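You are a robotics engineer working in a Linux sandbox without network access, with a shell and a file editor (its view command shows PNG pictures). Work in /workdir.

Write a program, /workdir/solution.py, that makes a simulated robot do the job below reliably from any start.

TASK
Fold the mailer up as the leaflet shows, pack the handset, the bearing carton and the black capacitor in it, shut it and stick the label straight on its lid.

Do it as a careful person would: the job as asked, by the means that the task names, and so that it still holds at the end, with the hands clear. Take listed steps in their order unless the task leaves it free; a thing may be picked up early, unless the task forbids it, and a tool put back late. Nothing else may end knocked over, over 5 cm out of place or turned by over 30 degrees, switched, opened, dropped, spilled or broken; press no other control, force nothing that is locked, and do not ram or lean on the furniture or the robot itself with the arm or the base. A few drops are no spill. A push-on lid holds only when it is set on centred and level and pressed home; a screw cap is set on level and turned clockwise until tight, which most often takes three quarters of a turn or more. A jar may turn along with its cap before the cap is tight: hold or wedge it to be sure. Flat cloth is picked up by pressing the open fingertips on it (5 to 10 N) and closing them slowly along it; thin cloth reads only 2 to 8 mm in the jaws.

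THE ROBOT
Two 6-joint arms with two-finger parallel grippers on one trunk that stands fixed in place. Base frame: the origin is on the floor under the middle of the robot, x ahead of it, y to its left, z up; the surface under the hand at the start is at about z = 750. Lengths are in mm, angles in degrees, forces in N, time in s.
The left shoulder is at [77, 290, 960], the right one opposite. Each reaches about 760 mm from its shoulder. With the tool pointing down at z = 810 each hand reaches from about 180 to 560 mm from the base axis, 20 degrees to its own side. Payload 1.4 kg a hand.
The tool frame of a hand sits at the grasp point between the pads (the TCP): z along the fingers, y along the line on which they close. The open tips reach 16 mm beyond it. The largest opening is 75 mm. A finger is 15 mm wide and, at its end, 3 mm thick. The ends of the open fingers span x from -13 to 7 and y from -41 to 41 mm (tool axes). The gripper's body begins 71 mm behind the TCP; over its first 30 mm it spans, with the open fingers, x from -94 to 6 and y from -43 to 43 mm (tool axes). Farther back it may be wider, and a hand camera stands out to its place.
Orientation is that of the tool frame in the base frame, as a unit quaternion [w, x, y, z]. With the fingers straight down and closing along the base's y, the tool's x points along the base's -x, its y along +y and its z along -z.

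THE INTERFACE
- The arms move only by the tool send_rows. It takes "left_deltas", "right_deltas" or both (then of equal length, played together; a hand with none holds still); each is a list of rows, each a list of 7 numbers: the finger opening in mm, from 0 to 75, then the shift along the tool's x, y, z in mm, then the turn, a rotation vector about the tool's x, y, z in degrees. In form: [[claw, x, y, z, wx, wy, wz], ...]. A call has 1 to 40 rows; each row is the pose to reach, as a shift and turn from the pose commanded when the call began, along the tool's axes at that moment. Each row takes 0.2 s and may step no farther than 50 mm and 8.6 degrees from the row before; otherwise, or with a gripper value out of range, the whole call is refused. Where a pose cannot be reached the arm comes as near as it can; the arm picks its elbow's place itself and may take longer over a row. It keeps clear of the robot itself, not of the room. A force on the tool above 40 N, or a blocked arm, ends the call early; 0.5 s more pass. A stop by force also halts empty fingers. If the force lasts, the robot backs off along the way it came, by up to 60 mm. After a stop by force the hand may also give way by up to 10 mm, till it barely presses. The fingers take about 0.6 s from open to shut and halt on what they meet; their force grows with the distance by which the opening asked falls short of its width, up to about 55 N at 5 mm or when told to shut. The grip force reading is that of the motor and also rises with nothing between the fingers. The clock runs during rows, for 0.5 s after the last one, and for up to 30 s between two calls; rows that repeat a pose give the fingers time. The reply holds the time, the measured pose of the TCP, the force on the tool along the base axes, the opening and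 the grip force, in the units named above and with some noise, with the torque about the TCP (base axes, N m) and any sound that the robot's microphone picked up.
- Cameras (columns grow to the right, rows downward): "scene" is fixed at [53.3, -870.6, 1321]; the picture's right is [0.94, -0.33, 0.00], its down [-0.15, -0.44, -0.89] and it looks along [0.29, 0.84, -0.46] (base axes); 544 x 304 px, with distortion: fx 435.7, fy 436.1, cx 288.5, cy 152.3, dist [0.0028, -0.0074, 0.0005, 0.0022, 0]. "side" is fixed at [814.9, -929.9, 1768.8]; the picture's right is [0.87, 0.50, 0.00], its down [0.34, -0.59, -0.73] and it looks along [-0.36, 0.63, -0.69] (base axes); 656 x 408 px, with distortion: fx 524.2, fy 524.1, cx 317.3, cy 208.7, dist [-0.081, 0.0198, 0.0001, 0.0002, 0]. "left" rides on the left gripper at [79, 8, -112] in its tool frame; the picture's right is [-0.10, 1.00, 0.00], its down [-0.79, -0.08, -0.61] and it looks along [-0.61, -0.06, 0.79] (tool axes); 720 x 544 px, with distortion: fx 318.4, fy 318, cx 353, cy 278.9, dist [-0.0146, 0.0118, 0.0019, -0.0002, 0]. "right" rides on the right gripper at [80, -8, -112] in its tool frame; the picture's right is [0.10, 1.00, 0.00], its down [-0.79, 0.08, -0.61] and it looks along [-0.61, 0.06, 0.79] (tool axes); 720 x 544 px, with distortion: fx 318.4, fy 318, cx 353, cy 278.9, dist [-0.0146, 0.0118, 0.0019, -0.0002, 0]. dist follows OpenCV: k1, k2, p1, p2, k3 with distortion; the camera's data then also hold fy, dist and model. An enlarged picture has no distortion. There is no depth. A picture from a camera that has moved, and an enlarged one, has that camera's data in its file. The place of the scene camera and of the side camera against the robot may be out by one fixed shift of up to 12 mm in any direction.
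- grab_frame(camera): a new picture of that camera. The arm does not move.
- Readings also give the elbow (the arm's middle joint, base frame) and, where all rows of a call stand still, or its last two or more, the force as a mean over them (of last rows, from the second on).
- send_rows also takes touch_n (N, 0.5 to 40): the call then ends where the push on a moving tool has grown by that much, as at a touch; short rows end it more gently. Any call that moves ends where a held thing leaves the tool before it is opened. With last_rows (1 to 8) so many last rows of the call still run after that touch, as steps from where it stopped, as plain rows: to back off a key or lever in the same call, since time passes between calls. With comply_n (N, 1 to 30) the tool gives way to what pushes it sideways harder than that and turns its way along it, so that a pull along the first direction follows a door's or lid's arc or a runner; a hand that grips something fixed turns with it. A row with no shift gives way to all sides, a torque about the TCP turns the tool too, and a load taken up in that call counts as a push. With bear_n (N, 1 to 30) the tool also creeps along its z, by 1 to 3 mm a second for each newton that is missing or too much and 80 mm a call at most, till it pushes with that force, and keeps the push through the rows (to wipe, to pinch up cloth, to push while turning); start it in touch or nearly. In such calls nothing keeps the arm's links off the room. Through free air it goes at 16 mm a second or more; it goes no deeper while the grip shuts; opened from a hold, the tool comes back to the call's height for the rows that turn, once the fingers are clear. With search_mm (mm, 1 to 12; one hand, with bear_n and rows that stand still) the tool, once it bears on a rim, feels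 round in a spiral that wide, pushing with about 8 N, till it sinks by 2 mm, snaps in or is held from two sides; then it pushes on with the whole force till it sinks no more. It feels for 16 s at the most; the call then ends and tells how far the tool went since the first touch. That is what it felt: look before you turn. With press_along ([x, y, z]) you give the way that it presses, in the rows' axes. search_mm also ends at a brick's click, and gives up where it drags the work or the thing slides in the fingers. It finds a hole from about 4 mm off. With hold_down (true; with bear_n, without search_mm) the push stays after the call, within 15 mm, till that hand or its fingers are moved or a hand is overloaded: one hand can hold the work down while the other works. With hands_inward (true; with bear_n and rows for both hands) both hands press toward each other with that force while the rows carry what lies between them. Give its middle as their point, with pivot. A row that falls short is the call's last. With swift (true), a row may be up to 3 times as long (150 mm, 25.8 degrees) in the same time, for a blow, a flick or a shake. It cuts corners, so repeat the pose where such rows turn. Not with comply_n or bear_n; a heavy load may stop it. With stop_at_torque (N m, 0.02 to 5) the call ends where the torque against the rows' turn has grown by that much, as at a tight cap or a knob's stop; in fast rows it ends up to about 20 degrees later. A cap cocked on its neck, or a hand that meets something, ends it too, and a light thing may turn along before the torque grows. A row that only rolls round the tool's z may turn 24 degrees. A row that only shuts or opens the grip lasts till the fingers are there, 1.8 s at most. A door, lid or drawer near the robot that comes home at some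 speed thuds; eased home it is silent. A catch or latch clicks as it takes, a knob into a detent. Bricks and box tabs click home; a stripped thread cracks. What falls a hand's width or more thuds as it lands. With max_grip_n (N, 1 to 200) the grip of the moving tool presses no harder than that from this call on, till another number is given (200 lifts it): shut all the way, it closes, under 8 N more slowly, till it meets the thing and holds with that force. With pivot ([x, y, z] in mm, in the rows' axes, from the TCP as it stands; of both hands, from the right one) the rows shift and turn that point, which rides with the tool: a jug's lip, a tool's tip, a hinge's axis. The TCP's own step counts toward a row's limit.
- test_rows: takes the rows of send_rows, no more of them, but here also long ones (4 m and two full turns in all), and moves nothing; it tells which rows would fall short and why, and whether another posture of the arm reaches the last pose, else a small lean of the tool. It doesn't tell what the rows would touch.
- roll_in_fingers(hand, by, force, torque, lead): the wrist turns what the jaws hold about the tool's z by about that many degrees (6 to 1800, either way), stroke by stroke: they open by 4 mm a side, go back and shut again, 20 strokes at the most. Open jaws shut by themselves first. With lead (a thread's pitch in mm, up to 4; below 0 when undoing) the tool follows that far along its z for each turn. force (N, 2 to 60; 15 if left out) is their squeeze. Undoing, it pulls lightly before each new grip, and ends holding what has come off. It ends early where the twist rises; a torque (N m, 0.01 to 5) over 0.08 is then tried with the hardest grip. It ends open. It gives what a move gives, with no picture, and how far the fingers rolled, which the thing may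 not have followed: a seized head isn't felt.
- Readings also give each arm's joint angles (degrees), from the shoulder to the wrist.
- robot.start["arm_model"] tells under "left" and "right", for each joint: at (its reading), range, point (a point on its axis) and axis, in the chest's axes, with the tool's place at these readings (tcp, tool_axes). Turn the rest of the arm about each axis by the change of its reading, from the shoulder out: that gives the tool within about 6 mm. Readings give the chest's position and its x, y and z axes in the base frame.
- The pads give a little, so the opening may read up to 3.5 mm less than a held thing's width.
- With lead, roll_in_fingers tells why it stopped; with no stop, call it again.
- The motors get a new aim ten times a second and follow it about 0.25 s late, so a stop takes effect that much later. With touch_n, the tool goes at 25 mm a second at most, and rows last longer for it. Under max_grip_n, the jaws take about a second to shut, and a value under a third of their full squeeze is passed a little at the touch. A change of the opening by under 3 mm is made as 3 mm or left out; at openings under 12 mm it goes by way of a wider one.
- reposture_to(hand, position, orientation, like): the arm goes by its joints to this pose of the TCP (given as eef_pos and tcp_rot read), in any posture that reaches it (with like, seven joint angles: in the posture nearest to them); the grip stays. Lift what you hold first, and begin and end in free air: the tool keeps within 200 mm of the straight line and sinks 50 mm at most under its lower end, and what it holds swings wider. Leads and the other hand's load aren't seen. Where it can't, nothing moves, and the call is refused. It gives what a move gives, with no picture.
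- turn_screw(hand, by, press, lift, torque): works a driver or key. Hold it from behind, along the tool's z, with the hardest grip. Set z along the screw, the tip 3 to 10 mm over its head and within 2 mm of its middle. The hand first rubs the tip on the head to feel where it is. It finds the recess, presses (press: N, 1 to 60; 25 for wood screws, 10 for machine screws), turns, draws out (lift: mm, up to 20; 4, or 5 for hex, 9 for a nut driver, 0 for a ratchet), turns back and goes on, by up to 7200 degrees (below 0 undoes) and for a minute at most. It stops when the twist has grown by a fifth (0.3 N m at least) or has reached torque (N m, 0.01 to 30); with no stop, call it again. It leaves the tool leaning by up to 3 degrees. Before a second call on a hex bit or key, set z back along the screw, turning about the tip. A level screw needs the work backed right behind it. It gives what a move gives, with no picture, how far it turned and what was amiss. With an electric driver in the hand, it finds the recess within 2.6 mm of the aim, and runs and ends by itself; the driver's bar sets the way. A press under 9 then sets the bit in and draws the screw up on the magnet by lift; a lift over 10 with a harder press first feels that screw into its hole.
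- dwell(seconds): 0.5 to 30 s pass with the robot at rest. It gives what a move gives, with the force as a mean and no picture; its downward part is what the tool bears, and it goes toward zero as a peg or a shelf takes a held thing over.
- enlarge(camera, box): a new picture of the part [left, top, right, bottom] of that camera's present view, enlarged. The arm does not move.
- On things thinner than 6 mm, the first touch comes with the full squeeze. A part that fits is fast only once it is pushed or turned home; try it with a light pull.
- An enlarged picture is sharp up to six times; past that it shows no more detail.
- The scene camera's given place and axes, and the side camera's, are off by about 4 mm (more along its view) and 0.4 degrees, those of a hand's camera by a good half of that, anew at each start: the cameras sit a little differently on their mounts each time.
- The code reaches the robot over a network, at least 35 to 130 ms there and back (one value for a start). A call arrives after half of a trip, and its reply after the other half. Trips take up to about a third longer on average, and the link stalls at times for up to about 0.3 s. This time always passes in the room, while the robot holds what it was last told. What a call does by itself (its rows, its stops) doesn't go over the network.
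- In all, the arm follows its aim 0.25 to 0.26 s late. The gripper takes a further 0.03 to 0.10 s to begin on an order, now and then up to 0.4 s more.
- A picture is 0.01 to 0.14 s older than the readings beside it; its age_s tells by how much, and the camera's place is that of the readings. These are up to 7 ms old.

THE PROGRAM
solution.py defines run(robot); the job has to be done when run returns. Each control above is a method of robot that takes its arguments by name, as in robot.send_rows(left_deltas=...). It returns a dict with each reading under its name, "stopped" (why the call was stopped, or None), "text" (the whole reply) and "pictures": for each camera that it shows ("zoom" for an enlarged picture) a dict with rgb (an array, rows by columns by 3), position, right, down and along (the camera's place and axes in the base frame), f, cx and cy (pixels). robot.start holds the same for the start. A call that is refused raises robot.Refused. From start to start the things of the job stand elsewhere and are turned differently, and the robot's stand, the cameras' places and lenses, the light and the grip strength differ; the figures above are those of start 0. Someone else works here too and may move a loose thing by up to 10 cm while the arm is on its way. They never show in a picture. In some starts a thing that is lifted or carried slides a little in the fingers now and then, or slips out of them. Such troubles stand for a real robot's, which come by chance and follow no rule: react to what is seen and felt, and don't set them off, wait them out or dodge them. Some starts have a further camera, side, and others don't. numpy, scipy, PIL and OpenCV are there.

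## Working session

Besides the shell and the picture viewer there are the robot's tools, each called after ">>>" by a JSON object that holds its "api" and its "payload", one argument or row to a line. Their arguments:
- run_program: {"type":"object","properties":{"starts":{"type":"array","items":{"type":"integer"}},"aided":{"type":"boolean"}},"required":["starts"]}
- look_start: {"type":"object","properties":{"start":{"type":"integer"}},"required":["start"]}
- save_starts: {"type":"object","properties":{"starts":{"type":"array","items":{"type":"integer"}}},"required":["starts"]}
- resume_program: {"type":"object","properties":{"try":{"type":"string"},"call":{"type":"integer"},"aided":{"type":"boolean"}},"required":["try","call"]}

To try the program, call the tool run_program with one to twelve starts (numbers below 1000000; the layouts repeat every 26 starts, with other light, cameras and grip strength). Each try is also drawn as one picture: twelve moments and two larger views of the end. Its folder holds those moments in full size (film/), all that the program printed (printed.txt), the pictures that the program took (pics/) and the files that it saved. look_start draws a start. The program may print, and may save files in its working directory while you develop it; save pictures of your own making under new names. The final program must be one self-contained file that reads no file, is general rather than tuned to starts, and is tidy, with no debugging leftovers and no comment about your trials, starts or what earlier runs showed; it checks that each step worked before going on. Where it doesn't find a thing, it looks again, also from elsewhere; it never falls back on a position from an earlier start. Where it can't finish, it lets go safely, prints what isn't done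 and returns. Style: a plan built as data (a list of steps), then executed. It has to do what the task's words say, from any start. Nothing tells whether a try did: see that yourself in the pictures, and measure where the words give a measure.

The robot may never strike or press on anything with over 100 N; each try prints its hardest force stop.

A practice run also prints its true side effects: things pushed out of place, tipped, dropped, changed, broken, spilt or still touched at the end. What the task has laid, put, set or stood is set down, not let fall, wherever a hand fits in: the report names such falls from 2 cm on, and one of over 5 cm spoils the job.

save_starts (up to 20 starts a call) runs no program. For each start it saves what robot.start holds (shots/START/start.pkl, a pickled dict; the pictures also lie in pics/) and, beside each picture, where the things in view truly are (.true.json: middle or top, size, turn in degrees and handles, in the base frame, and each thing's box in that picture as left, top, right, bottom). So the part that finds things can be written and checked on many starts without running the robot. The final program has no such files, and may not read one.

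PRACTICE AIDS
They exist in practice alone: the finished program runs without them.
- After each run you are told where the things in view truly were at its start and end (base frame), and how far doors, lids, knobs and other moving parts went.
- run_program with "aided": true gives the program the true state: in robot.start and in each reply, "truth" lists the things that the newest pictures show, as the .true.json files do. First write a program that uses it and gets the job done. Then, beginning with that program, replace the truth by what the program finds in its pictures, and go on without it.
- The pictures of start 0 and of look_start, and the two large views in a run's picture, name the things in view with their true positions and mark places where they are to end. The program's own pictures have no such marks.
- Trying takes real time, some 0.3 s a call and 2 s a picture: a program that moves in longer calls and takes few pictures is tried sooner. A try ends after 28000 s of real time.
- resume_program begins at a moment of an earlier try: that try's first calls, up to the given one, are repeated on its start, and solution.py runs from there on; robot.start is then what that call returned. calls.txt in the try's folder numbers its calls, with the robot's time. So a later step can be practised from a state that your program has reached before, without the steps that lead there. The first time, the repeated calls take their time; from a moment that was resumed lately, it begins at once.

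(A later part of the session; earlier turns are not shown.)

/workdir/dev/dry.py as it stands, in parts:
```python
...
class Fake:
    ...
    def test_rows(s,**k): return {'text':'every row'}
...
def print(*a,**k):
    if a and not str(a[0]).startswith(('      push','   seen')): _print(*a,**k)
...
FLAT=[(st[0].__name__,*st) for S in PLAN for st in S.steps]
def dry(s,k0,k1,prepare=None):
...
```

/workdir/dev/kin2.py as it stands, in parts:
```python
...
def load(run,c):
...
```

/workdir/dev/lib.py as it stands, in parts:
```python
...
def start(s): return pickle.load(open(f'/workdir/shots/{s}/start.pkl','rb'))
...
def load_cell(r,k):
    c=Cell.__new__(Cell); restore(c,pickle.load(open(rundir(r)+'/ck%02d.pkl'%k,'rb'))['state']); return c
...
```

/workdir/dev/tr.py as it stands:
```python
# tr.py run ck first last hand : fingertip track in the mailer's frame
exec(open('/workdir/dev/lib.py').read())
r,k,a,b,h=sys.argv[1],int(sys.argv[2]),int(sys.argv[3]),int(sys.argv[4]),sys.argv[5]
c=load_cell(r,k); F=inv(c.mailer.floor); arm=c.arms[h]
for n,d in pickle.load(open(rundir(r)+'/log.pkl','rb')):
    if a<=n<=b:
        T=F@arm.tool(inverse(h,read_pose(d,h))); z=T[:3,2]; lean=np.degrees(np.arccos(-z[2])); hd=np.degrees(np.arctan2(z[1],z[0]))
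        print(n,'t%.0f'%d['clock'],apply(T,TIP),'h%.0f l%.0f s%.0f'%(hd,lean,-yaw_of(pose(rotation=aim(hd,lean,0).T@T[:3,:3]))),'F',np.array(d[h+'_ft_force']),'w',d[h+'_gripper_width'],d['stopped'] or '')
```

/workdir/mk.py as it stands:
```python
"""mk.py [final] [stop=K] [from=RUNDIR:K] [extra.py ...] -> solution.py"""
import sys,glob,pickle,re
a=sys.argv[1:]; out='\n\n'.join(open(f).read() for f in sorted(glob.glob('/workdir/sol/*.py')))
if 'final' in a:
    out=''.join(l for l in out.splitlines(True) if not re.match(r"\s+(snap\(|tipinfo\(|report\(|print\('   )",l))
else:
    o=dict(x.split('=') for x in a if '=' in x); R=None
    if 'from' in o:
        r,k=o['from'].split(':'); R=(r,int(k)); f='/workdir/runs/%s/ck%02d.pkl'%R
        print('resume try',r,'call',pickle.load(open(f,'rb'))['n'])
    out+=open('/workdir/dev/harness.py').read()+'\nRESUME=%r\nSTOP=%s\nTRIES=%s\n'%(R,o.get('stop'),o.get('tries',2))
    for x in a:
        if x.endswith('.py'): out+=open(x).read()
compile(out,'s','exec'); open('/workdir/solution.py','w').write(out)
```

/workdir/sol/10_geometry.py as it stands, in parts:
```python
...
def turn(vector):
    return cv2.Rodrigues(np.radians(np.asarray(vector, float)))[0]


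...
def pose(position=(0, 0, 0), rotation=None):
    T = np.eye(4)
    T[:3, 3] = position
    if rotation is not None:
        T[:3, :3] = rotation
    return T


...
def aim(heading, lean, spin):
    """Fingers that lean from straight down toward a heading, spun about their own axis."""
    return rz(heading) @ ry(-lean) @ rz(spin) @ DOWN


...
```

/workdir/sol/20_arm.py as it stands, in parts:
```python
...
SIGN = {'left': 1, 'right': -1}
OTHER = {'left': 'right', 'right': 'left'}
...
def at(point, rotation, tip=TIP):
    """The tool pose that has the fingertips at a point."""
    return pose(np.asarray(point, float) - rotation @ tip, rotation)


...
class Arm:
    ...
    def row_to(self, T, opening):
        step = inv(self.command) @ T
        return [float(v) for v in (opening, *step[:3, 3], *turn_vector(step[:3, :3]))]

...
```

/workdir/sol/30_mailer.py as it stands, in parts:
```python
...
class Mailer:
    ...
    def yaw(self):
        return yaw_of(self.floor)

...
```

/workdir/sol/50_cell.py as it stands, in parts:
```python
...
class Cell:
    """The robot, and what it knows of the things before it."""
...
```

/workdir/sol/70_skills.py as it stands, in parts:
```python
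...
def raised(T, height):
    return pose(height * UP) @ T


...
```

```bash
cd /workdir && for s in 23 12 2 0 5; do echo "#### $s"; grep  "FAILED\|REACH\|TEXT" runs/077_start$s/detail.txt | cut -c1-420 | head -8; done; grep -v "SOUND" runs/077_start2/detail.txt | cut -c1-230 | sed -n 58,92p
```

```text
#### 23
FAILED Trouble('a move is out of reach: right hand would fall short: row 16, 17 (row 16: the arm would meet the other arm; short by 36.0 mm and 7.0 degrees; no clear posture reaches the last pose from here; it does with the tool turned by [12.0, -3.0, 8.0] degrees about the base axes)') ['slide_to_edge:1704', 'come_down:1369', 'approach:1117', 'travel:1103', 'drive:1035']
FAILED Trouble('a move is out of reach: right hand would fall short: row 8, 9 (row 8: the arm would meet the other arm; short by 30.0 mm and 5.0 degrees; no clear posture reaches the last pose from here; it does with the tool turned by [15.0, -25.0, 8.0] degrees about the base axes)') ['slide_to_edge:1704', 'come_down:1369', 'approach:1117', 'travel:1103', 'drive:1035']
FAILED Trouble('a move is out of reach: right hand would fall short: row 8, 9 (row 8: the arm would meet the other arm; short by 29.0 mm and 5.0 degrees; no clear posture reaches the last pose from here; it does with the tool turned by [15.0, -25.0, 8.0] degrees about the base axes)') ['slide_to_edge:1704', 'come_down:1369', 'approach:1117', 'travel:1103', 'drive:1035']
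#### 12
FAILED Trouble('a move is out of reach: right hand would fall short: row 9 (row 9: the arm would meet the other arm; short by 18.0 mm and 1.0 degrees; no clear posture reaches the last pose from here; it does with the tool turned by [13.0, -8.0, 1.0] degrees about the base axes)') ['slide_to_edge:1703', 'come_down:1369', 'approach:1117', 'travel:1103', 'drive:1035']
FAILED Trouble('the right hand has no room for its work') ['raise_front_wall:1908', 'fold_over:1560', 'sweep:1538', 'sweep_poses:1502', 'choose:959']
FAILED Trouble('the right hand has no room for its work') ['raise_front_wall:1908', 'fold_over:1560', 'sweep:1538', 'sweep_poses:1502', 'choose:959']
FAILED Trouble('the right hand has no room for its work') ['raise_front_wall:1908', 'fold_over:1560', 'sweep:1538', 'sweep_poses:1502', 'choose:959']
#### 2
   TEXT 99 stopped in row 10 (left hand): the held thing left the tool; the commanded pose is now the measured one 
FAILED Slip('stopped in row 10 (left hand): the held thing left the tool; the commanded pose is now the measured one') ['clear_space:2187', 'set_aside:2168', 'transfer:2139', 'travel:1103', 'drive:1044']
FAILED Trouble('the front does not stay folded') ['raise_front_wall:1908', 'fold_over:1564']
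FAILED Trouble('a move is out of reach: left hand would fall short: row 17, 18, 19, 20, 21, 22, 23, 24, 25, 26 (row 17: the arm would meet the other arm; short by 4.0 mm and 0.0 degrees; no clear posture reaches the last pose from here; it does with the tool turned by [-12.0, -5.0, -7.0] degrees about the base axes)') ['roll_side:2064', 'seat_tabs:2008', 'insist:1450', 'glide:1062', 'drive:1035']
FAILED Trouble('the right hand has no room for its work') ['fold_ear:1945', 'fold_over:1560', 'sweep:1538', 'sweep_poses:1502', 'choose:959']
FAILED Trouble('the right hand has no room for its work') ['fold_ear:1945', 'fold_over:1560', 'sweep:1538', 'sweep_poses:1502', 'choose:959']
FAILED Trouble('the right hand has no room for its work') ['fold_ear:1945', 'fold_over:1560', 'sweep:1538', 'sweep_poses:1502', 'choose:959']
#### 0
FAILED Trouble('the right hand has no room for its work') ['raise_front_wall:1908', 'fold_over:1560', 'sweep:1538', 'sweep_poses:1502', 'choose:959']
FAILED Trouble('the right hand has no room for its work') ['raise_front_wall:1908', 'fold_over:1560', 'sweep:1538', 'sweep_poses:1502', 'choose:959']
FAILED Trouble('the right hand has no room for its work') ['raise_front_wall:1908', 'fold_over:1560', 'sweep:1538', 'sweep_poses:1502', 'choose:959']
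#### 5
FAILED Trouble('the right hand has no room for its work') ['raise_front_wall:1908', 'fold_over:1560', 'sweep:1538', 'sweep_poses:1502', 'choose:959']
FAILED Trouble('the right hand has no room for its work') ['raise_front_wall:1908', 'fold_over:1560', 'sweep:1538', 'sweep_poses:1502', 'choose:959']
FAILED Trouble('the right hand has no room for its work') ['raise_front_wall:1908', 'fold_over:1560', 'sweep:1538', 'sweep_poses:1502', 'choose:959']
   [339 t324 swung] M [432.   47.9 762.8] yaw -0.7 (true [432.9  49.  763. ] 0 tilt 0) front 28/29 back 64/60 lid 6/5 LW 27/24
   [339 ] l tip(m) [100.6 109.8 120.5] miss [-8.6 -0.5  4. ] F [ 4.6 -0.1  6. ] w 1.6
   [339 ] r tip(m) [-21.2 -61.4   1.4] miss [1.2 1.3 4. ] F [-1.3 -1.5 11.5] w 0.0
   [339 t324 real 55 cpu 10] M [432.   47.9 762.8] yaw -0.7 (true [432.9  49.  763. ] 0 tilt 0) front 28/29 back 64/60 lid 6/5 LW 27/24
== 10 retake_wing  (call 339)
== 11 raise_back_wall  (call 339)
   [346 t331 regrasped] M [432.   47.9 762.8] yaw -0.7 (true [432.9  49.  763. ] 0 tilt 0) front 28/29 back 64/65 lid 6/4 LW 27/10
   [346 ] l tip(m) [ 98.  107.2 118.1] miss [ 1.4 -0.8 -1.3] F [-2.   0.4  0.3] w 1.3
   [346 ] r tip(m) [-20.9 -61.4   1.3] miss [0.9 1.3 4.1] F [-1.2 -1.5 12. ] w 0.0
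   [349 t334 pin leaves] M [432.   47.9 762.8] yaw -0.7 (true [433.9  49.  763. ] 0 tilt 0) front 28/29 back 125/134 lid 6/? LW 27/1
   [349 ] l tip(m) [-28.1 106.7  92.8] miss [6.8 0.1 5.2] F [-3.4  2.   7.6] w 1.3
   [349 ] r tip(m) [-20.8 -61.5   1.3] miss [0.8 1.4 4.1] F [-0.3 -1.1  9.8] w 0.0
   [355 t340 unpinned] M [432.   47.9 762.8] yaw -0.7 (true [432.9  48.  763. ] 0 tilt 0) front 28/? back 153/? lid 6/-5 LW 27/1
   [360 t343 over] M [432.   47.9 762.8] yaw -0.7 (true [433.9  48.  763. ] 0 tilt 0) front 28/29 back 153/? lid 6/15 LBE 0/-10 LW 27/-9
   [360 ] l tip(m) [-52.1 106.1  60.4] miss [-3.9  0.4 -4.4] F [0.5 0.7 3.4] w 1.3
   [373 t358 real 92 cpu 1] M [439.4  49.9 762.9] yaw 2.9 (true [438.9  49.1 763. ] 3 tilt 0) front 28/29 back 86/? lid 5/3 LW 3/2
== 12 raise_front_wall  (call 373)
   [404 t384 pushed] M [439.4  49.9 762.9] yaw 2.9 (true [454.9  44.1 763. ] 13 tilt 0) front 147/61 back 86/84 lid 5/3 LW 3/?
   [413 t393 swept] M [455.1  44.1 762.5] yaw 13.4 (true [454.9  44.1 763. ] 13 tilt 0) front 53/54 back 83/84 lid 5/3 LW 3/2
   [440 t412 pushed] M [455.1  44.1 762.5] yaw 13.4 (true [460.9  47.1 763. ] 17 tilt 0) front 153/112 back 83/83 lid 5/? LW 3/? RFE 2/3
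   [449 t422 swept] M [460.9  46.4 762.8] yaw 17.9 (true [461.9  47.1 763. ] 18 tilt 0) front 65/65 back 82/83 lid 5/3 LW 3/2
   [474 t438 pushed] M [460.9  46.4 762.8] yaw 17.9 (true [475.9  48.2 763. ] 27 tilt 0) front 159/72 back 82/82 lid 5/3 LW 3/?
   [483 t447 swept] M [475.1  49.  762.6] yaw 27.9 (true [475.9  48.2 763. ] 28 tilt 0) front 67/65 back 80/82 lid 5/3 LW 3/2
FAILED Trouble('the front does not stay folded') ['raise_front_wall:1908', 'fold_over:1564']
   [483 ] l tip(m) [21.4 34.1  1.8] miss [-14.6  -2.9   3.3] F [ 1.2  0.8 14.2] w 0.0
   [483 ] r tip(m) [-84.4 -97.4 161.3] miss [1.2 0.3 1. ] F [-0.9 -1.1 -0.2] w 0.0
   [487 t447 fail] M [475.1  49.  762.6] yaw 27.9 (true [475.9  48.2 763. ] 28 tilt 0) front 67/65 back 80/82 lid 5/3 LW 3/2
Trying to fold the front wall up: the front does not stay folded
   [507 t459 recovered] M [475.   49.3 762.7] yaw 28.0 (true [474.9  48.2 763. ] 28 tilt 0) front 65/65 back 80/? lid 5/3 LW 3/2
== 12 raise_front_wall  (call 507)
   [538 t488 pushed] M [475.   49.3 762.7] yaw 28.0 (true [474.9  48.2 763. ] 28 tilt 0) front 147/144 back 80/82 lid 5/? LFE -0/-12 LW 3/? RFE 1/-12
   [547 t498 swept] M [476.6  49.4 762.4] yaw 28.1 (true [474.9  48.2 763. ] 28 tilt 0) front 81/84 back 81/82 lid 5/3 LW 3/2
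   [555 t504 real 90 cpu 6] M [475.9  49.4 762.9] yaw 28.0 (true [474.9  48.2 763. ] 28 tilt 0) front 84/84 back 80/? lid 5/3 LW 3/2
== 13 hold_box right (call 555)
   [572 t519 real 26 cpu 1] M [475.   48.6 762.8] yaw 27.7 (true [474.9  48.2 763. ] 28 tilt 0) front 88/89 back 80/80 lid 5/3 LW 3/2
```

```bash
cd /workdir && cat sol/84_shut.py sol/86_label.py; sed -n 131,200p sol/40_vision.py
```

```text
# ---------------------------------------------------------------------------- shutting the lid

LID_PARTS = {'back': 2, 'lid': 4, 'tuck': 4, 'left wing': 4, 'right wing': 4}
FLAPS = {'tuck': ((273, -38), 60, 48), 'left wing': ((180, 118), 92, 85), 'right wing': ((180, -118), 92, 85)}
FLAP_LEANS = (30, 45, 57, 70, 82)


def look_at_box(cell):
    for hand in HANDS:
        watch(cell, hand)
    cell.look(HANDS, {'front': 2} | LID_PARTS, (12, 12, 0.3, 0.2, 0.2, 6))


def hold_lid(cell, hand, panel):
    """Steady the upright lid, through its flat wing or by its folded tuck, and press the box onto the board."""
    s, opening = SIGN[hand], 36 if panel == 'tuck' else 58
    if panel == 'tuck':
        bends = cell.mailer.angles['tuck'] - np.array([0, 8, 16])
        grip = pinch_poses(cell, hand, 'tuck', (253, 15 * s), [cell.mailer], 180 + s * np.arange(0, 51, 10), list(bends),
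                           opening=opening)[1]
    else:
        bends = [95 - cell.mailer.angles['back']]
        grip = pinch_poses(cell, hand, 'lid', (180, 74 * s), [cell.mailer], -s * np.arange(90, 141, 10), bends, opening=opening,
                           through=(panel,))[1]
        cell.mailer = cell.mailer.folded({'lid': bends[0]})
    pinch(cell, hand, grip, opening)
    cell.grip(hand, 0, 45)
    cell.glide(hand, [grip], -9 * UP)
    cell.look(HANDS, LID_PARTS, (3, 3, 1, 1, 1, 2))


def fold_flap(cell, hand, flap):
    """Fold a flap of the lid over till it stays where it will go into the box."""
    fold_over(cell, hand, flap, *FLAPS[flap], LID_PARTS, leans=FLAP_LEANS, height=110)


def release_lid(cell, hand):
    cell.glide(hand, [cell.arms[hand].target()], ZERO)
    let_go(cell, hand, 30, 85)
    watch(cell, hand, 110)
    cell.look(HANDS, LID_PARTS)


LID_MOMENT = 150                        # N mm
LID_SPOT, TUCK_SPOT = 180, 272          # near its hinge, the push on the lid also presses the box onto the board
AJAR, DIPPED, SHUT = 54, 68, 91         # the lid before and after the tuck's edge passes the front wall, and home
TUCKED = 114


def tuck_poses(cell, hand, box):
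    """How to push the tuck in under the lid that stands ajar; the last state is that after the lid has dipped."""
    states = stages(box, 'tuck', TUCKED, 15)
    states.append(states[-1].folded({'lid': DIPPED}))
    spots = [(TUCK_SPOT - 14 * (state is states[-1]), 10 * SIGN[hand]) for state in states]
    forces = push_forces(states, 'tuck', spots[0])
    return sweep_poses(cell, hand, 'tuck', spots, states, forces, (30, 45, 57)), forces, states


def plan_shutting(cell):
    """Which hand presses the lid down and how; the other one first keeps the box from sliding along, then tucks."""
    box = cell.mailer
    ajar = box.folded({'lid': max(AJAR, box.angles['lid'] + 2)})
    states = stages(box, 'lid', ajar.angles['lid'], 15) + [ajar.folded({'lid': lid, 'tuck': 100}) for lid in (DIPPED, SHUT)]
    places = [np.interp(state.angles['lid'], (0, AJAR), (210, LID_SPOT)) for state in states]
    forces = [state.poses['lid'][:3, 2] * LID_MOMENT / (x - 118) for state, x in zip(states, places)]
    for hand in nearer_first(box.floor[:3, 3]):
        other, s = OTHER[hand], SIGN[hand]
        with suppress(Trouble):
            tucking = swept_by(cell, other, tuck_poses(cell, other, ajar)[0])
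            poses = sweep_poses(cell, hand, 'lid', [(x, 10 * s) for x in places], states, forces, beside=tucking)[:-2]
            stop = sweep_poses(cell, other, 'front', (-102, -18 * s), [ajar], [ZERO], (45, 57, 70), beside=swept_by(cell, hand, poses))
            return hand, poses, forces[:-2], stop, ajar
    raise Trouble('the hands have no room to shut the lid')


def look_at_lid(cell):
    cell.look(HANDS, {'lid': 6, 'tuck': 8, 'front': 2, 'back': 1}, (6, 6, 0.5, 1, 1, 3))


def turn_on(cell, hand, panel, angle, force):
    """Turn a panel further with the fingertips that rest on it."""
    box, arm = cell.mailer, cell.arms[hand]
    spot = apply(inv(box.poses[panel]), arm.tip())
    states = stages(box, panel, angle, 12)[1:]
    poses = [pose(state.point(panel, *spot) - arm.tip()) @ arm.tool() for state in states]
    push_through(cell, hand, poses, [force * state.poses[panel][:3, 2] for state in states], 40, 4)
    cell.mailer = states[-1]


def bring_to(cell, hand, panel, angle, force, within=3):
    """Turn a panel of the lid on till it is seen at an angle."""
    for _ in range(3):
        if abs(cell.mailer.angles[panel] - angle) < within:
            return
        turn_on(cell, hand, panel, angle, force)
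        look_at_lid(cell)
    if abs(cell.mailer.angles[panel] - angle) > 1.6 * within:
        raise Trouble(f'the {panel} does not follow the {hand} hand')


def lower_lid(cell):
    """Press the lid down till it stands ajar; gives the hand that holds it there."""
    hand, poses, forces, stop, ajar = plan_shutting(cell)
    other = OTHER[hand]
    cell.approach(other, stop[0], 0)
    cell.glide(other, stop[1:])
    cell.settle(other)
    cell.travel(hand, poses[0], 0)
    cell.glide(hand, poses[1:3])
    cell.glide(other, stop[-1:], 1.5 * ajar.floor[:3, 0])
    push_through(cell, hand, poses[3:], forces[1:], 40, 4)
    cell.mailer = ajar
    cell.glide(other, stop[1::-1], ZERO)
    watch(cell, other, 70)
    look_at_lid(cell)
    bring_to(cell, hand, 'lid', AJAR, 2)
    return hand


def shut_lid(cell):
    """Lower the lid with one hand, steer its tuck in behind the front wall with the other, and push it home."""
    if cell.mailer.angles['lid'] > DIPPED - 4:
        return
    hand = lower_lid(cell)
    other = OTHER[hand]
    poses, forces, states = tuck_poses(cell, other, cell.mailer)
    cell.travel(other, poses[0], 0)
    cell.glide(other, poses[1:3])
    push_through(cell, other, poses[3:-1], forces[1:-1], 40, 4)
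    cell.mailer = states[-2]
    look_at_lid(cell)
    bring_to(cell, other, 'tuck', TUCKED, 2.5)
    bring_to(cell, hand, 'lid', DIPPED, 4)
    cell.glide(other, [backed(pose(-8 * cell.mailer.floor[:3, 0]) @ cell.arms[other].target(), 40)], ZERO)
    watch(cell, other, 70)
    push_home(cell, hand)


def push_home(cell, hand):
    turn_on(cell, hand, 'lid', SHUT, 3)
    cell.mailer = cell.mailer.folded({'tuck': 89})
    cell.glide(hand, [cell.arms[hand].target()], -6 * UP, wait=4)
    lift_off(cell, hand, 50)
    watch(cell, hand)
    cell.look(HANDS, {'lid': 8}, (8, 8, 0.5, 0.5, 0.5, 4))


def press_lid(cell):
    """Push the lid home again if it has risen."""
    box = cell.mailer
    if DIPPED - 4 < box.angles['lid'] < SHUT - 3:
        hand = nearer_first(box.floor[:3, 3])[0]
        come_down(cell, hand, pin_pose(cell, hand, [box.point('lid', 205, 0, -CARD / 2)], without=('lid',)), 1, most=25)
        push_home(cell, hand)
# ---------------------------------------------------------------------------- the label

LABEL_ON_LID = (173.5, -19)
LABEL_BEND = np.array([-LABEL / 6, 0, 0])      # the label bends up here, about where it leaves its feeder
LABEL_TAIL = LABEL / 2 - LABEL_BEND[0]
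LABEL_PRESS = 7
PEEL = ((15, 8), (20, 16), (20, 24), (15, 34), (5, 48), (0, 85))      # curl and lift


def label_place(cell):
    """Where the label is to lie, turned as on its feeder."""
    return pose(cell.mailer.point('lid', *LABEL_ON_LID, -CARD / 2), rz(cell.mailer.yaw()))


def corner_grip(pitch, flip, heading, x=-33, y=-35):
    """The tool on the label's near right corner, which is bent up by a pitch, in the label's frame."""
    return about(LABEL_BEND, ry(pitch)) @ at((x, y, 0), rz(heading) @ [[0, 0, 1], [flip, 0, 0], [0, flip, 0]])


def peeling(label, curl, lift):
    """The frame of the pinched corner, curled up toward the label's middle and lifted."""
    return label @ pose((lift / 4, lift / 8, lift)) @ about((0, -LABEL / 6, 0), rx(-curl))


def laying(place, slope):
    """The label's frame while its far edge is on its place and the rest still slopes."""
    return place @ pose((LABEL_TAIL * (1 - np.cos(np.radians(slope))), 0, LABEL_TAIL * np.sin(np.radians(slope))))


def label_outline(place, slope, pitch, sag):
    """The corners of a label that is being laid; its left side sags."""
    points = []
    for y, less in ((-LABEL / 2, 0), (LABEL / 2, sag)):
        bend = laying(place, slope - less)
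        points += [apply(place, (LABEL / 2, y, 0)), apply(bend, LABEL_BEND + (0, y, 0)),
                   apply(bend @ about(LABEL_BEND, ry(pitch)), (-LABEL / 2, y, 0))]
    return np.array(points)


def plan_labelling(cell):
    """The grip that serves both to peel the label and to lay it."""
    grips = list(product((34, 40, 48, 56), (1, -1), range(0, 76, 15)))
    place = label_place(cell)
    frames = [pose(shift) @ cell.label for shift in ((-30, 0, -12), (0, 0, -10), ZERO)]
    frames += [peeling(cell.label, *stage) for stage in ((30, 8), *PEEL[1::2])] + [raised(laying(place, 55), 14), place]
    scenes = [cell.obstacles('right', without=('other hand', 'label'))] * len(frames)
    poses = cell.choose('right', grips, lambda grip, k: frames[k] @ corner_grip(*grip), scenes, [30] * 3 + [0] * (len(frames) - 4) + [10],
                        penalties=np.array([abs(pitch - 40) / 4 + abs(heading - 30) / 10 for pitch, _, heading in grips]))
    return min(grips, key=lambda grip: gap(place @ corner_grip(*grip), poses[-1])[1])


def peel_label(cell):
    """Pinch the label's overhanging corner and peel it off the feeder; where it holds, the corner is curled more."""
    find_label(cell)
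    chosen = plan_labelling(cell)
    place, grip = label_place(cell), corner_grip(*chosen)
    over = [pose((0, 30, height)) @ place @ grip for height in (0, 60, 120)]
    cell.travel('left', cell.vantage('left', place[:3, 3] + 25 * UP, 290, cell.mailer.yaw() - 100, 32, beside=swept_by(cell, 'right', over)))
    cell.travel('right', pose((-30, 0, -12)) @ cell.label @ grip, 30)
    cell.settle('right', 2, 1)
    cell.glide('right', [raised(cell.label @ grip, -10), cell.label @ grip], speed=40)
    cell.grip('right', 0, PINCH_FORCE, 1.0)
    for curl, lift in PEEL:
        for more in (0, 15, -25, 15):
            insist(cell, 'right', peeling(cell.label, curl + more, lift) @ grip, ZERO, 30 + lift / 3)
            tipinfo(cell, 'right')
            if cell.miss('right')[2] < 11:
                break
        else:
            raise Trouble('the label does not come off')
    cell.label_grip = chosen
    cell.look(['left'], {'lid': 2}, (8, 8, 0.3, 0.2, 0.2, 3))


def label_offset(cell, hand, slope, pitch):
    """How far from its place the label's far edge lies on the lid, as a shift and turn in the label's frame."""
    place, views = label_place(cell), [cell.view(hand)]
    offset = lambda p: pose((p[0], p[1], 0), rz(p[2]))
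    match = lambda p: match_solid(views, 'white', label_outline(place @ offset(p), slope, pitch, p[3] * (slope > 0)))
    guess = max(product(range(-15, 16, 5), range(-15, 16, 5), range(-18, 19, 6), (0,)), key=match)
    found, value = climb(lambda p: match(p) - 0.0004 * p[3] ** 2, guess, (3, 3, 3, 3), 5)
    print('   label', found, value)
    if value < 0.4:
        raise Trouble('the label is not on the lid')
    return offset(found)


def lay_label(cell):
    """Set the label's far edge on the lid, slide it to its place by sight and let the rest down."""
    if cell.label_grip is None:
        return
    grip, pitch = corner_grip(*cell.label_grip), cell.label_grip[0]
    place = label_place(cell) @ pose((-4, 0, 0))
    insist(cell, 'right', raised(laying(place, 55), 20) @ grip, ZERO, 90)
    cell.settle('right')
    for slope in (55, 40, 28):
        insist(cell, 'right', laying(place, slope) @ grip, None, 40)
    for _ in range(4):
        insist(cell, 'right', laying(place, 18) @ grip, None, 30)
        cell.settle('right')
        offset = label_offset(cell, 'left', 18, pitch)
        place = place @ inv(offset)
        report(cell)
        if np.less(gap(offset, np.eye(4)), (1.5, 1)).all():
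            break
    insist(cell, 'right', laying(place, 0) @ grip, None, 25, wait=0.4)


def press_spots(cell, spots, last_force=0):
    """Press the label on at these spots with the left fingertips; with a last force they stay on the last one."""
    points = apply(label_place(cell), np.c_[spots, np.zeros(len(spots))])
    rotations = leaning(cell, (0, 15, 30, 42))
    poses = cell.choose('left', rotations, lambda R, k: standing(points[k], R), [cell.obstacles('left')] * len(points),
                        penalties=np.array([10 * (1 + R[2, 2]) for R in rotations]), forces=-LABEL_PRESS * UP)
    cell.travel('left', raised(poses[0], 30), 0)
    for T in poses:
        cell.glide('left', [raised(T, 16), raised(T, 3)], ZERO, 70)
        cell.glide('left', [T, T], [ZERO, -(last_force if last_force and T is poses[-1] else LABEL_PRESS) * UP], 40, wait=0.2)
        tipinfo(cell, 'left')
        if T is not poses[-1] or not last_force:
            lift_off(cell, 'left', 16)


def stick_label(cell):
    """Press the label's far part on and hold it down while the fingers come off its glue."""
    if cell.label_grip is not None:
        press_spots(cell, [(33, 0), (33, 33), (33, -33), (0, 33), (0, 0), (2, -24)], 12)
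        cell.grip('right', 10)
        insist(cell, 'right', backed(cell.arms['right'].target(), 48), ZERO, 25)
        cell.label_grip = None
        snap(cell, 'released', ('side',))
        lift_off(cell, 'left', 16)


def smooth_label(cell):
    """Press the label's near part on, and see that it lies on the lid."""
    watch(cell, 'right')
    press_spots(cell, [(-33, 0), (-33, -33), (-33, 33)])
    watch(cell, 'left')
    cell.look(HANDS, {'lid': 4})
    label_offset(cell, 'left', 0, 0)
    cell.labelled = True


def fit_mailer(views, mailer, floor_doubt, angle_doubt, radii=(12, 8, 5, 3, 3)):
    """Fit the mailer and the cameras to the edges in the views.

    floor_doubt is (shift x, y, z, turn x, y, z); angle_doubt names the creases that may have moved.
    Returns the mailer and the share of its edges that were found.
    """
    names = list(angle_doubt)
    doubt = np.r_[floor_doubt, [angle_doubt[n] for n in names], np.repeat([v.doubt for v in views], 3, axis=1).ravel()]
    moves = np.array([[n in lineage(panel) for n in names] for panel in PANELS], float)
    total = np.zeros(len(doubt))
    for radius in radii:
        rows, misses, weights = [], [], []
        for k, view in enumerate(views):
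            points, pixels, normals, panels, backed = expected_edges(view, mailer)
            offsets = np.arange(-radius, radius + 0.1, 0.5)
            strength = edge_strengths(view, pixels, normals, backed, offsets)
            peak = (np.minimum(strength, 40 + 0.2 * strength) * (1 - 0.4 * (offsets / radius) ** 2)).argmax(1)
            peak = peak.clip(1, len(offsets) - 2)
            before, top, after = (strength[np.arange(len(peak)), peak + d] for d in (-1, 0, 1))
            misses.append(offsets[peak] + (0.25 * (before - after) / np.minimum(before - 2 * top + after, -1e-3)).clip(-0.5, 0.5))
            weights.append((top > 9) * np.where(backed, 0.5, 1.0))
            pull = np.array([((view.project(points + d) - pixels) * normals).sum(1) for d in np.eye(3)]).T
            twist = lambda centre: np.radians(np.cross(points - centre, pull))
            row = np.zeros((len(points), len(doubt)))
            row[:, :6] = np.c_[pull, twist(mailer.floor[:3, 3])]
            for i, name in enumerate(names):
                centre, axis = mailer.hinge(name)
                row[:, 6 + i] = twist(centre) @ axis * moves[panels, i]
            first = 6 + len(names) + 6 * k
            row[:, first:first + 6] = -np.c_[pull, twist(view.camera[:3, 3])]
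            rows.append(row)
        rows, misses, weights = np.vstack(rows), np.concatenate(misses), np.concatenate(weights)
        step = np.zeros(len(doubt))
        for scale in np.geomspace(radius, radius / 5, 6):
            weighted = rows.T * weights / (1 + ((rows @ step - misses) / scale) ** 2) / max(1, radius / 4) ** 2
            certainty = weighted @ rows + np.diag(doubt ** -2.0)
            step = np.linalg.solve(certainty, weighted @ misses - total / doubt ** 2)
        total += step
        mailer = mailer.moved(pose(step[:3]) @ about(mailer.floor[:3, 3], turn(step[3:6])))
        mailer = mailer.folded({n: mailer.angles[n] + d for n, d in zip(names, step[6:])})
        for view, d in zip(views, step[6 + len(names):].reshape(-1, 6)):
            view.camera = pose(d[:3]) @ about(view.camera[:3, 3], turn(d[3:])) @ view.camera
    found = (weights > 0) & (abs(rows @ step - misses) < 1.5)
    return mailer, found.sum() / max(len(found), 100)


def silhouette_score(view, mailer, step=4):
    """Pixels of card less pixels of other things that the mailer would cover."""
    cover = np.zeros(view.clear[::step, ::step].shape, np.uint8)
    pixels = view.project(np.vstack([apply(T, OUTLINES[name]) for name, T in mailer.poses.items()]))
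    ends = np.cumsum([len(outline) for outline in OUTLINES.values()])
    for polygon in np.split((pixels * 8 / step).astype(np.int32), ends[:-1]):
        cv2.fillPoly(cover, [polygon], 1, shift=3)
    card, clear = view.card[::step, ::step], view.clear[::step, ::step]
    size = (np.linalg.norm(view.camera[:3, 3] - mailer.floor[:3, 3]) / view.focal[0]) ** 2
    return size * np.sum((2.0 * card - 1)[(cover & clear) > 0])


def track_mailer(views, mailer, floor_doubt, angle_doubt):
    """Fit the mailer roughly by its silhouette and then finely by its edges."""
    names = list(angle_doubt)
    doubt = np.r_[floor_doubt, [angle_doubt[n] for n in names]]
    loose = np.flatnonzero(doubt > 1)

    def changed(values):
        step = np.zeros(len(doubt))
        step[loose] = values
        moved = mailer.moved(pose(step[:3]) @ about(mailer.floor[:3, 3], turn(step[3:6])))
```

```bash
cd /workdir && python3 dev/tr.py 077_start2 12 380 410 right; python3 dev/tr.py 077_start2 12 380 410 left | cut -c1-80 | sed -n '1~2p'; echo;  python3 dev/tr.py 077_start17 12 282 310 right
```

```text
380 t366 [ -86.3 -106.5  153.7] h27 l45 s120 F [-0.3 -1.5 -0.6] w 0.0 
382 t370 [ -86.2 -106.4  153.9] h27 l46 s120 F [ 0.6  0.  -0.4] w 0.0 
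385 t373 [-129.8  -50.1   30.4] h0 l45 s90 F [-0.1 -1.6  0.2] w 0.0 
387 t375 [-98.4 -50.9   9.5] h-0 l45 s90 F [-0.8  0.  -1.4] w 0.0 
389 t377 [-86.1 -50.2  27.7] h30 l57 s90 F [-1.1  0.2  0.5] w 0.0 
391 t378 [-79.1 -51.4  32.3] h30 l56 s90 F [-2.8  0.8 -4.1] w 0.0 
393 t379 [-62.8 -55.1  39. ] h29 l56 s91 F [-3.1  0.  -1.4] w 0.0 
395 t380 [-45.6 -55.3  39. ] h29 l57 s91 F [-3.9 -1.5  0.2] w 0.0 
397 t382 [-41.8 -54.4  24.7] h30 l55 s90 F [-5.8 -1.8  2.5] w 0.0 
399 t383 [-37.9 -58.8   3.7] h30 l53 s90 F [-5.1 -1.5  0.3] w 0.0 
401 t384 [-37.7 -58.3   3.3] h31 l52 s90 F [-2.1 -1.4 -1.4] w 0.0 
403 t384 [-37.7 -58.4   3.3] h31 l52 s90 F [-2.5 -2.5 -1.5] w 0.0 
407 t392 [-106.6  -66.8   57.8] h30 l57 s90 F [ 1.6  0.6 -1.3] w 0.0 
409 t393 [ -78.  -104.8  151.7] h27 l45 s120 F [ 0.8  1.7 -1.1] w 0.0 
380 t366 [25.7 35.3  9.4] h-30 l26 s-60 F [1.  0.8 2.2] w 0.0 
385 t373 [23.6 37.4  1.8] h-27 l26 s-63 F [-5.   1.  20.3] w 0.0 
389 t377 [23.6 37.4  1.8] h-27 l26 s-63 F [-5.2  1.7 20. ] w 0.0 
393 t379 [25.4 36.2  1.7] h-27 l27 s-63 F [-3.7  1.6 20.2] w 0.0 
397 t382 [26.4 36.   1.9] h-26 l27 s-63 F [-3.5  0.9 18.9] w 0.0 
401 t384 [28.7 35.3  1.8] h-26 l28 s-64 F [-2.7  0.7 19.1] w 0.0 
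407 t392 [29.1 35.2  1.8] h-26 l28 s-64 F [-2.4  0.7 18.1] w 0.0 

282 t286 [ -30.2 -135.6  161.1] h85 l45 s-120 F [-2.2 -0.2 -0.2] w 0.0 
284 t289 [ -30.1 -135.6  161.1] h85 l45 s-120 F [-1.2  0.8 -0.4] w 0.0 
288 t296 [-132.1  -65.4   22.9] h30 l45 s60 F [-1.1  0.   1.3] w 0.0 
290 t298 [-100.2  -50.     5.1] h30 l45 s60 F [ 0.2  1.3 -2.4] w 0.0 
292 t299 [-88.1 -49.7  26.8] h30 l57 s61 F [0.4 0.4 1.4] w 0.0 
294 t300 [-80.7 -51.6  33.6] h30 l57 s60 F [-0.6  1.5 -3.2] w 0.0 
296 t302 [-69.6 -52.2  39.2] h30 l57 s60 F [-2.4 -0.3 -2.7] w 0.0 
298 t303 [-54.1 -56.   42.9] h29 l57 s60 F [-3.4 -2.2  2.4] w 0.0 
300 t305 [-42.1 -55.   39.5] h58 l57 s61 F [-4.3 -0.9  3.2] w 0.0 
302 t306 [-40.4 -53.1  28.1] h61 l56 s59 F [-3.5 -1.7  3.3] w 0.0 
304 t307 [-45.1 -50.4  12.2] h64 l55 s56 F [-7.2 -0.1  4.2] w 0.0 
306 t308 [-44.1 -47.3  14.4] h64 l56 s56 F [-5.8 -1.1  4.7] w 0.0 
310 t315 [-111.4  -66.4   56. ] h30 l57 s60 F [ 0.4  1.4 -0.1] w 0.0 
```

```bash
cd /workdir && sed -n 200,216p sol/40_vision.py; cat dev/ed.py; cat > dev/f3.py <<'E'
exec(open('/workdir/dev/dry.py').read().split("if __name__")[0])
def real(r,k):
    c=load_cell(r,k); s=int(r.split('start')[1])%26; c.robot=Fake(start(s)); c.robot.T={h:a.command for h,a in c.arms.items()}; c.robot.w={h:a.width for h,a in c.arms.items()}; return c
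VERBOSE=True
for r,k in (('077_start3',7),('077_start2',21),('077_start0',12),('077_start17',17)):
    c=real(r,k); print(r,FLAT[k][0],c.mailer.floor[:3,3],c.mailer.yaw(),c.edge,c.label[:3,3],{h:a.errors[:6] for h,a in c.arms.items()})
    try: FLAT[k][1](c,*FLAT[k][2:])
    except Trouble as e: print(e)
E
python3 dev/f3.py | cut -c1-330
```

```text
        moved = mailer.moved(pose(step[:3]) @ about(mailer.floor[:3, 3], turn(step[3:6])))
        return moved.folded({n: mailer.angles[n] + d for n, d in zip(names, step[6:])})

    def score(values):
        guess = changed(values)
        return sum(silhouette_score(view, guess) for view in views) - 2 * np.sum((values / doubt[loose]) ** 2)

    start = np.zeros(len(loose))
    for k in np.flatnonzero((loose >= 6) & (doubt[loose] >= 10)):
        start = max((start + share * doubt[loose[k]] * np.eye(len(loose))[k] for share in np.arange(-5, 2.1, 0.5)), key=score)
    rough = changed(climb(score, start, doubt[loose], 3)[0])
    return fit_mailer(views, rough, floor_doubt, angle_doubt)


def fingertip_shift(views, arm):
    """How far the camera sits from its nominal mount, by where it shows the open fingertips."""
    view = views[0]
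import glob
def sub(old,new,count=1):
    hits=[f for f in sorted(glob.glob('/workdir/sol/*.py')) if old in open(f).read()]
    assert len(hits)==1,(old,hits)
    s=open(hits[0]).read(); assert count==0 or s.count(old)==count,(old,s.count(old))
    open(hits[0],'w').write(s.replace(old,new))
077_start3 bend_front_wall [280.3 -37.7 787. ] -12.232081629662401 189.75 [ 366.8 -361.2  837. ] {'left': array([-0.5, -1.3,  0. ,  1.9, -2.5,  5. ]), 'right': array([-0.4,  0.5, -1.1,  2.6, -2.1,  2.7])}
      scene 0 allowed 3504 reach 2065 room 0 ['h78 l15 s-0 r3 m52', 'h93 l15 s-15 r2 m54', 'h93 l15 s-15 r2 m49', 'h78 l15 s15 r1 m51']
      scene 1 allowed 3504 reach 2010 room 933 ['h138 l15 s-165 r27 m47', 'h123 l15 s-150 r27 m44', 'h-162 l15 s165 r27 m30', 'h-162 l15 s165 r27 m27']
the right hand has no room for its work
077_start2 fold_ear [421.1 130.4 762.9] -0.38914864539142624 302.25 [ 482. -259.  837.] {'left': array([-0.1, -0.4, -0.5, -0.2, -0. , -0.6]), 'right': array([ 0.2, -0.7, -0.8, -1.4, -0.3,  1.5])}
     r h90 l57 s-90 r19 m34 | h90 l57 s-90 r12 m35 | h90 l57 s-90 r14 m35 | h90 l57 s-90 r15 m36 | h90 l57 s-90 r17 m36 | h90 l57 s-90 r18 m37 | h90 l57 s-90 r14 m37 | h60 l57 s-90 r18 m47 | h60 l57 s-90 r16 m46 | h60 l45 s-120 r10 m19 | h60 l45 s-120 r6 m18
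077_start0 raise_front_wall [432.9 -31.8 762.9] 2.6882795516100235 212.25 [ 387.8 -410.8  837. ] {'left': array([ 0.2, -0.1, -0.1, -4. ,  0.8, -2.3]), 'right': array([ 0.1, -0.7, -0.3, -2.7,  1.5,  0.2])}
     l h-42 l26 s-60 r5 m59 | h-42 l26 s-60 r12 m59
     r h3 l45 s90 r6 m24 | h3 l45 s90 r6 m26 | h3 l45 s90 r14 m26 | h33 l45 s60 r19 m13 | h33 l45 s60 r20 m16 | h63 l45 s60 r15 m17 | h63 l45 s60 r20 m19 | h63 l57 s60 r21 m13 | h63 l57 s60 r22 m16 | h63 l57 s60 r19 m18
077_start17 roll_side [454.1  -3.2 762.6] 15.44312437559985 255.75 [ 429.  -315.2  837. ] {'left': array([-0.1, -0.5, -0.1, -2.4, -2.2, -0.8]), 'right': array([-0.1,  0.1, -0.8, -0.5,  1.5, -1.2])}
      scene 0 allowed 8 reach 8 room 3 ['h-3 l38 s23 r23 m49', 'h-6 l35 s25 r11 m52', 'h-9 l31 s28 r5 m56', 'h-13 l28 s32 r2 m59']
      scene 1 allowed 8 reach 8 room 3 ['h-3 l38 s23 r12 m50', 'h-6 l35 s25 r9 m53', 'h-9 l31 s28 r5 m57', 'h-13 l28 s32 r3 m60']
      scene 2 allowed 8 reach 8 room 3 ['h-3 l38 s23 r7 m50', 'h-6 l35 s25 r7 m53', 'h-9 l31 s28 r5 m56', 'h-13 l28 s32 r2 m60']
      scene 3 allowed 8 reach 8 room 3 ['h-1 l38 s20 r5 m52', 'h-3 l34 s22 r5 m55', 'h-6 l30 s25 r4 m58', 'h-10 l27 s28 r2 m61']
      scene 4 allowed 8 reach 8 room 3 ['h4 l33 s13 r6 m58', 'h6 l37 s12 r6 m55', 'h2 l29 s15 r3 m62', 'h-0 l25 s17 r2 m62']
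      scene 5 allowed 8 reach 8 room 0 ['h15 l20 s0 r-2 m50', 'h15 l24 s0 r-2 m55', 'h15 l36 s0 r-2 m58', 'h15 l32 s0 r-4 m61']
      scene 6 allowed 8 reach 8 room 3 ['h15 l36 s0 r9 m58', 'h15 l32 s0 r6 m61', 'h15 l28 s0 r5 m61', 'h15 l24 s0 r3 m57']
the left hand has no room for its work
```

```bash
cd /workdir && cat > dev/f4.py <<'E'
exec(open('/workdir/dev/f3.py').read().split("VERBOSE=True")[0])
Q=[]
def tr(s,**k):
    if inspect.stack()[1].function=='refusal':
        Q.append((TAG,dict(s.T),dict(s.w),k))
    return {'text':'every row'}
import inspect
Fake.test_rows=tr
for r,k in (('077_start2',21),('077_start0',12),('077_start5',12),('077_start12',12)):
    c=real(r,k); TAG=r
    try: FLAT[k][1](c,*FLAT[k][2:])
    except Trouble as e: print(r,e)
pickle.dump(Q,open('/workdir/dev/q.pkl','wb')); print([q[0] for q in Q])
E
python3 dev/f4.py; cat > exp/q.py <<'E'
def run(robot):
    import pickle
    cell=Cell(robot); A=cell.arms
    for tag,T,w,k in pickle.load(open('/workdir/dev/q.pkl','rb')):
        (key,rows),=k.items(); h=key[:-7]; o=OTHER[h]
        park_=lambda k:at((330,400*SIGN[k],980),aim(0,0,0))
        P=[T[h]@pose(d[1:4],turn(d[4:7])) for d in rows]
        R={h+'_deltas':[A[h].row_to(X,w[h]) for X in [park_(h),park_(h),raised(T[h],60),T[h]]+P],o+'_deltas':[A[o].row_to(X,w[o]) for X in [park_(o),raised(T[o],80)]+[T[o]]*(2+len(P))]}
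        print(tag,len(P),robot.test_rows(**R)['text'][:900])
E
python3 mk.py exp/q.py
```

```text
['077_start2', '077_start0', '077_start5', '077_start12']
```

>>> {"api": "run_program", "payload": {
  "starts": [2],
  "aided": true
}}

```text
start 2: the program ran to its end; ended at 0 s after 4 calls; force stops 0; side effects: none; picture: runs/079_start2/film.png
truly, at the start (base frame, mm): mailer middle [437.0, 60.0, 763.0], turned -90.0 degrees; handset middle [535.0, 362.0, 770.0], turned 74.0 degrees; mailer inside top [441.0, 60.0, 764.0], turned -90.0 degrees; bearing carton middle [411.0, 329.0, 770.0], turned -4.0 degrees; black capacitor middle [346.0, 245.0, 771.0], turned -116.0 degrees; label middle [477.0, -260.0, 837.0], turned -90.0 degrees; mailer right front ear middle [352.0, -48.0, 763.0], turned to -0.0 degrees (shut 90.0, open 0.0); mailer left front ear middle [352.0, 168.0, 763.0], turned to -0.0 degrees (shut 90.0, open 0.0); mailer front wall middle [350.0, 60.0, 763.0], turned to 0.0 degrees (shut 90.0, open 0.0); mailer left inner wall middle [437.0, 243.0, 763.0], turned to -0.0 degrees (shut 90.0, open 0.0); mailer left wall top middle [437.0, 210.0, 763.0], turned to -0.0 degrees (shut 90.0, open 0.0); mailer left outer wall middle [437.0, 177.0, 763.0], turned to 0.0 degrees (shut 90.0, open 0.0); mailer right outer wall middle [437.0, -57.0, 763.0], turned to 0.0 degrees (shut 90.0, open 0.0); mailer right wall top middle [437.0, -90.0, 763.0], turned to -0.0 degrees (shut 90.0, open 0.0); mailer right inner wall middle [437.0, -123.0, 763.0], turned to -0.0 degrees (shut 90.0, open 0.0); mailer left back ear middle [522.0, 168.0, 763.0], turned to 0.0 degrees (shut 90.0, open 0.0)
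truly, at the end (base frame, mm): mailer middle [437.0, 60.0, 763.0], turned -90.0 degrees; handset middle [535.0, 362.0, 770.0], turned 74.0 degrees; mailer inside top [441.0, 60.0, 764.0], turned -90.0 degrees; bearing carton middle [411.0, 329.0, 770.0], turned -4.0 degrees; black capacitor middle [346.0, 245.0, 771.0], turned -116.0 degrees; label middle [477.0, -260.0, 837.0], turned -90.0 degrees; mailer right front ear middle [352.0, -48.0, 763.0], turned to -0.0 degrees (shut 90.0, open 0.0); mailer left front ear middle [352.0, 168.0, 763.0], turned to -0.0 degrees (shut 90.0, open 0.0); mailer front wall middle [350.0, 60.0, 763.0], turned to 0.0 degrees (shut 90.0, open 0.0); mailer left inner wall middle [437.0, 243.0, 763.0], turned to -0.0 degrees (shut 90.0, open 0.0); mailer left wall top middle [437.0, 210.0, 763.0], turned to -0.0 degrees (shut 90.0, open 0.0); mailer left outer wall middle [437.0, 177.0, 763.0], turned to 0.0 degrees (shut 90.0, open 0.0); mailer right outer wall middle [437.0, -57.0, 763.0], turned to 0.0 degrees (shut 90.0, open 0.0); mailer right wall top middle [437.0, -90.0, 763.0], turned to -0.0 degrees (shut 90.0, open 0.0); mailer right inner wall middle [437.0, -123.0, 763.0], turned to -0.0 degrees (shut 90.0, open 0.0); mailer left back ear middle [522.0, 168.0, 763.0], turned to 0.0 degrees (shut 90.0, open 0.0)
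truly, parts that move: mailer right front ear turns from 90 (shut) to 0 (open) degrees: -0 at the start, -0 to -0 on the way, -0 at the end; mailer left front ear turns from 90 (shut) to 0 (open) degrees: -0 at the start, -0 to -0 on the way, -0 at the end; mailer front wall turns from 90 (shut) to 0 (open) degrees: 0 at the start, 0 to 0 on the way, 0 at the end; mailer left inner wall turns from 90 (shut) to 0 (open) degrees: -0 at the start, -0 to -0 on the way, -0 at the end; mailer left wall top turns from 90 (shut) to 0 (open) degrees: -0 at the start, -0 to -0 on the way, -0 at the end; mailer left outer wall turns from 90 (shut) to 0 (open) degrees: 0 at the start, 0 to 0 on the way, 0 at the end; mailer right outer wall turns from 90 (shut) to 0 (open) degrees: 0 at the start, 0 to 0 on the way, 0 at the end; mailer right wall top turns from 90 (shut) to 0 (open) degrees: -0 at the start, -0 to -0 on the way, -0 at the end
077_start2 15 every row is in reach
077_start0 14 right hand would fall short: row 7, 8, 9, 10, 11, 12, 13, 14, 15, 16, 17, 18 (row 7: the arm would meet the robot's body; short by 21.0 mm and 27.0 degrees; another posture of the arm reaches the last pose)
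077_start5 14 every row is in reach
077_start12 13 right hand would fall short: row 7, 8, 12, 13, 14, 15 (row 7: the arm would meet the robot's body; short by 8.0 mm and 10.0 degrees; another posture of the arm reaches the last pose)
```

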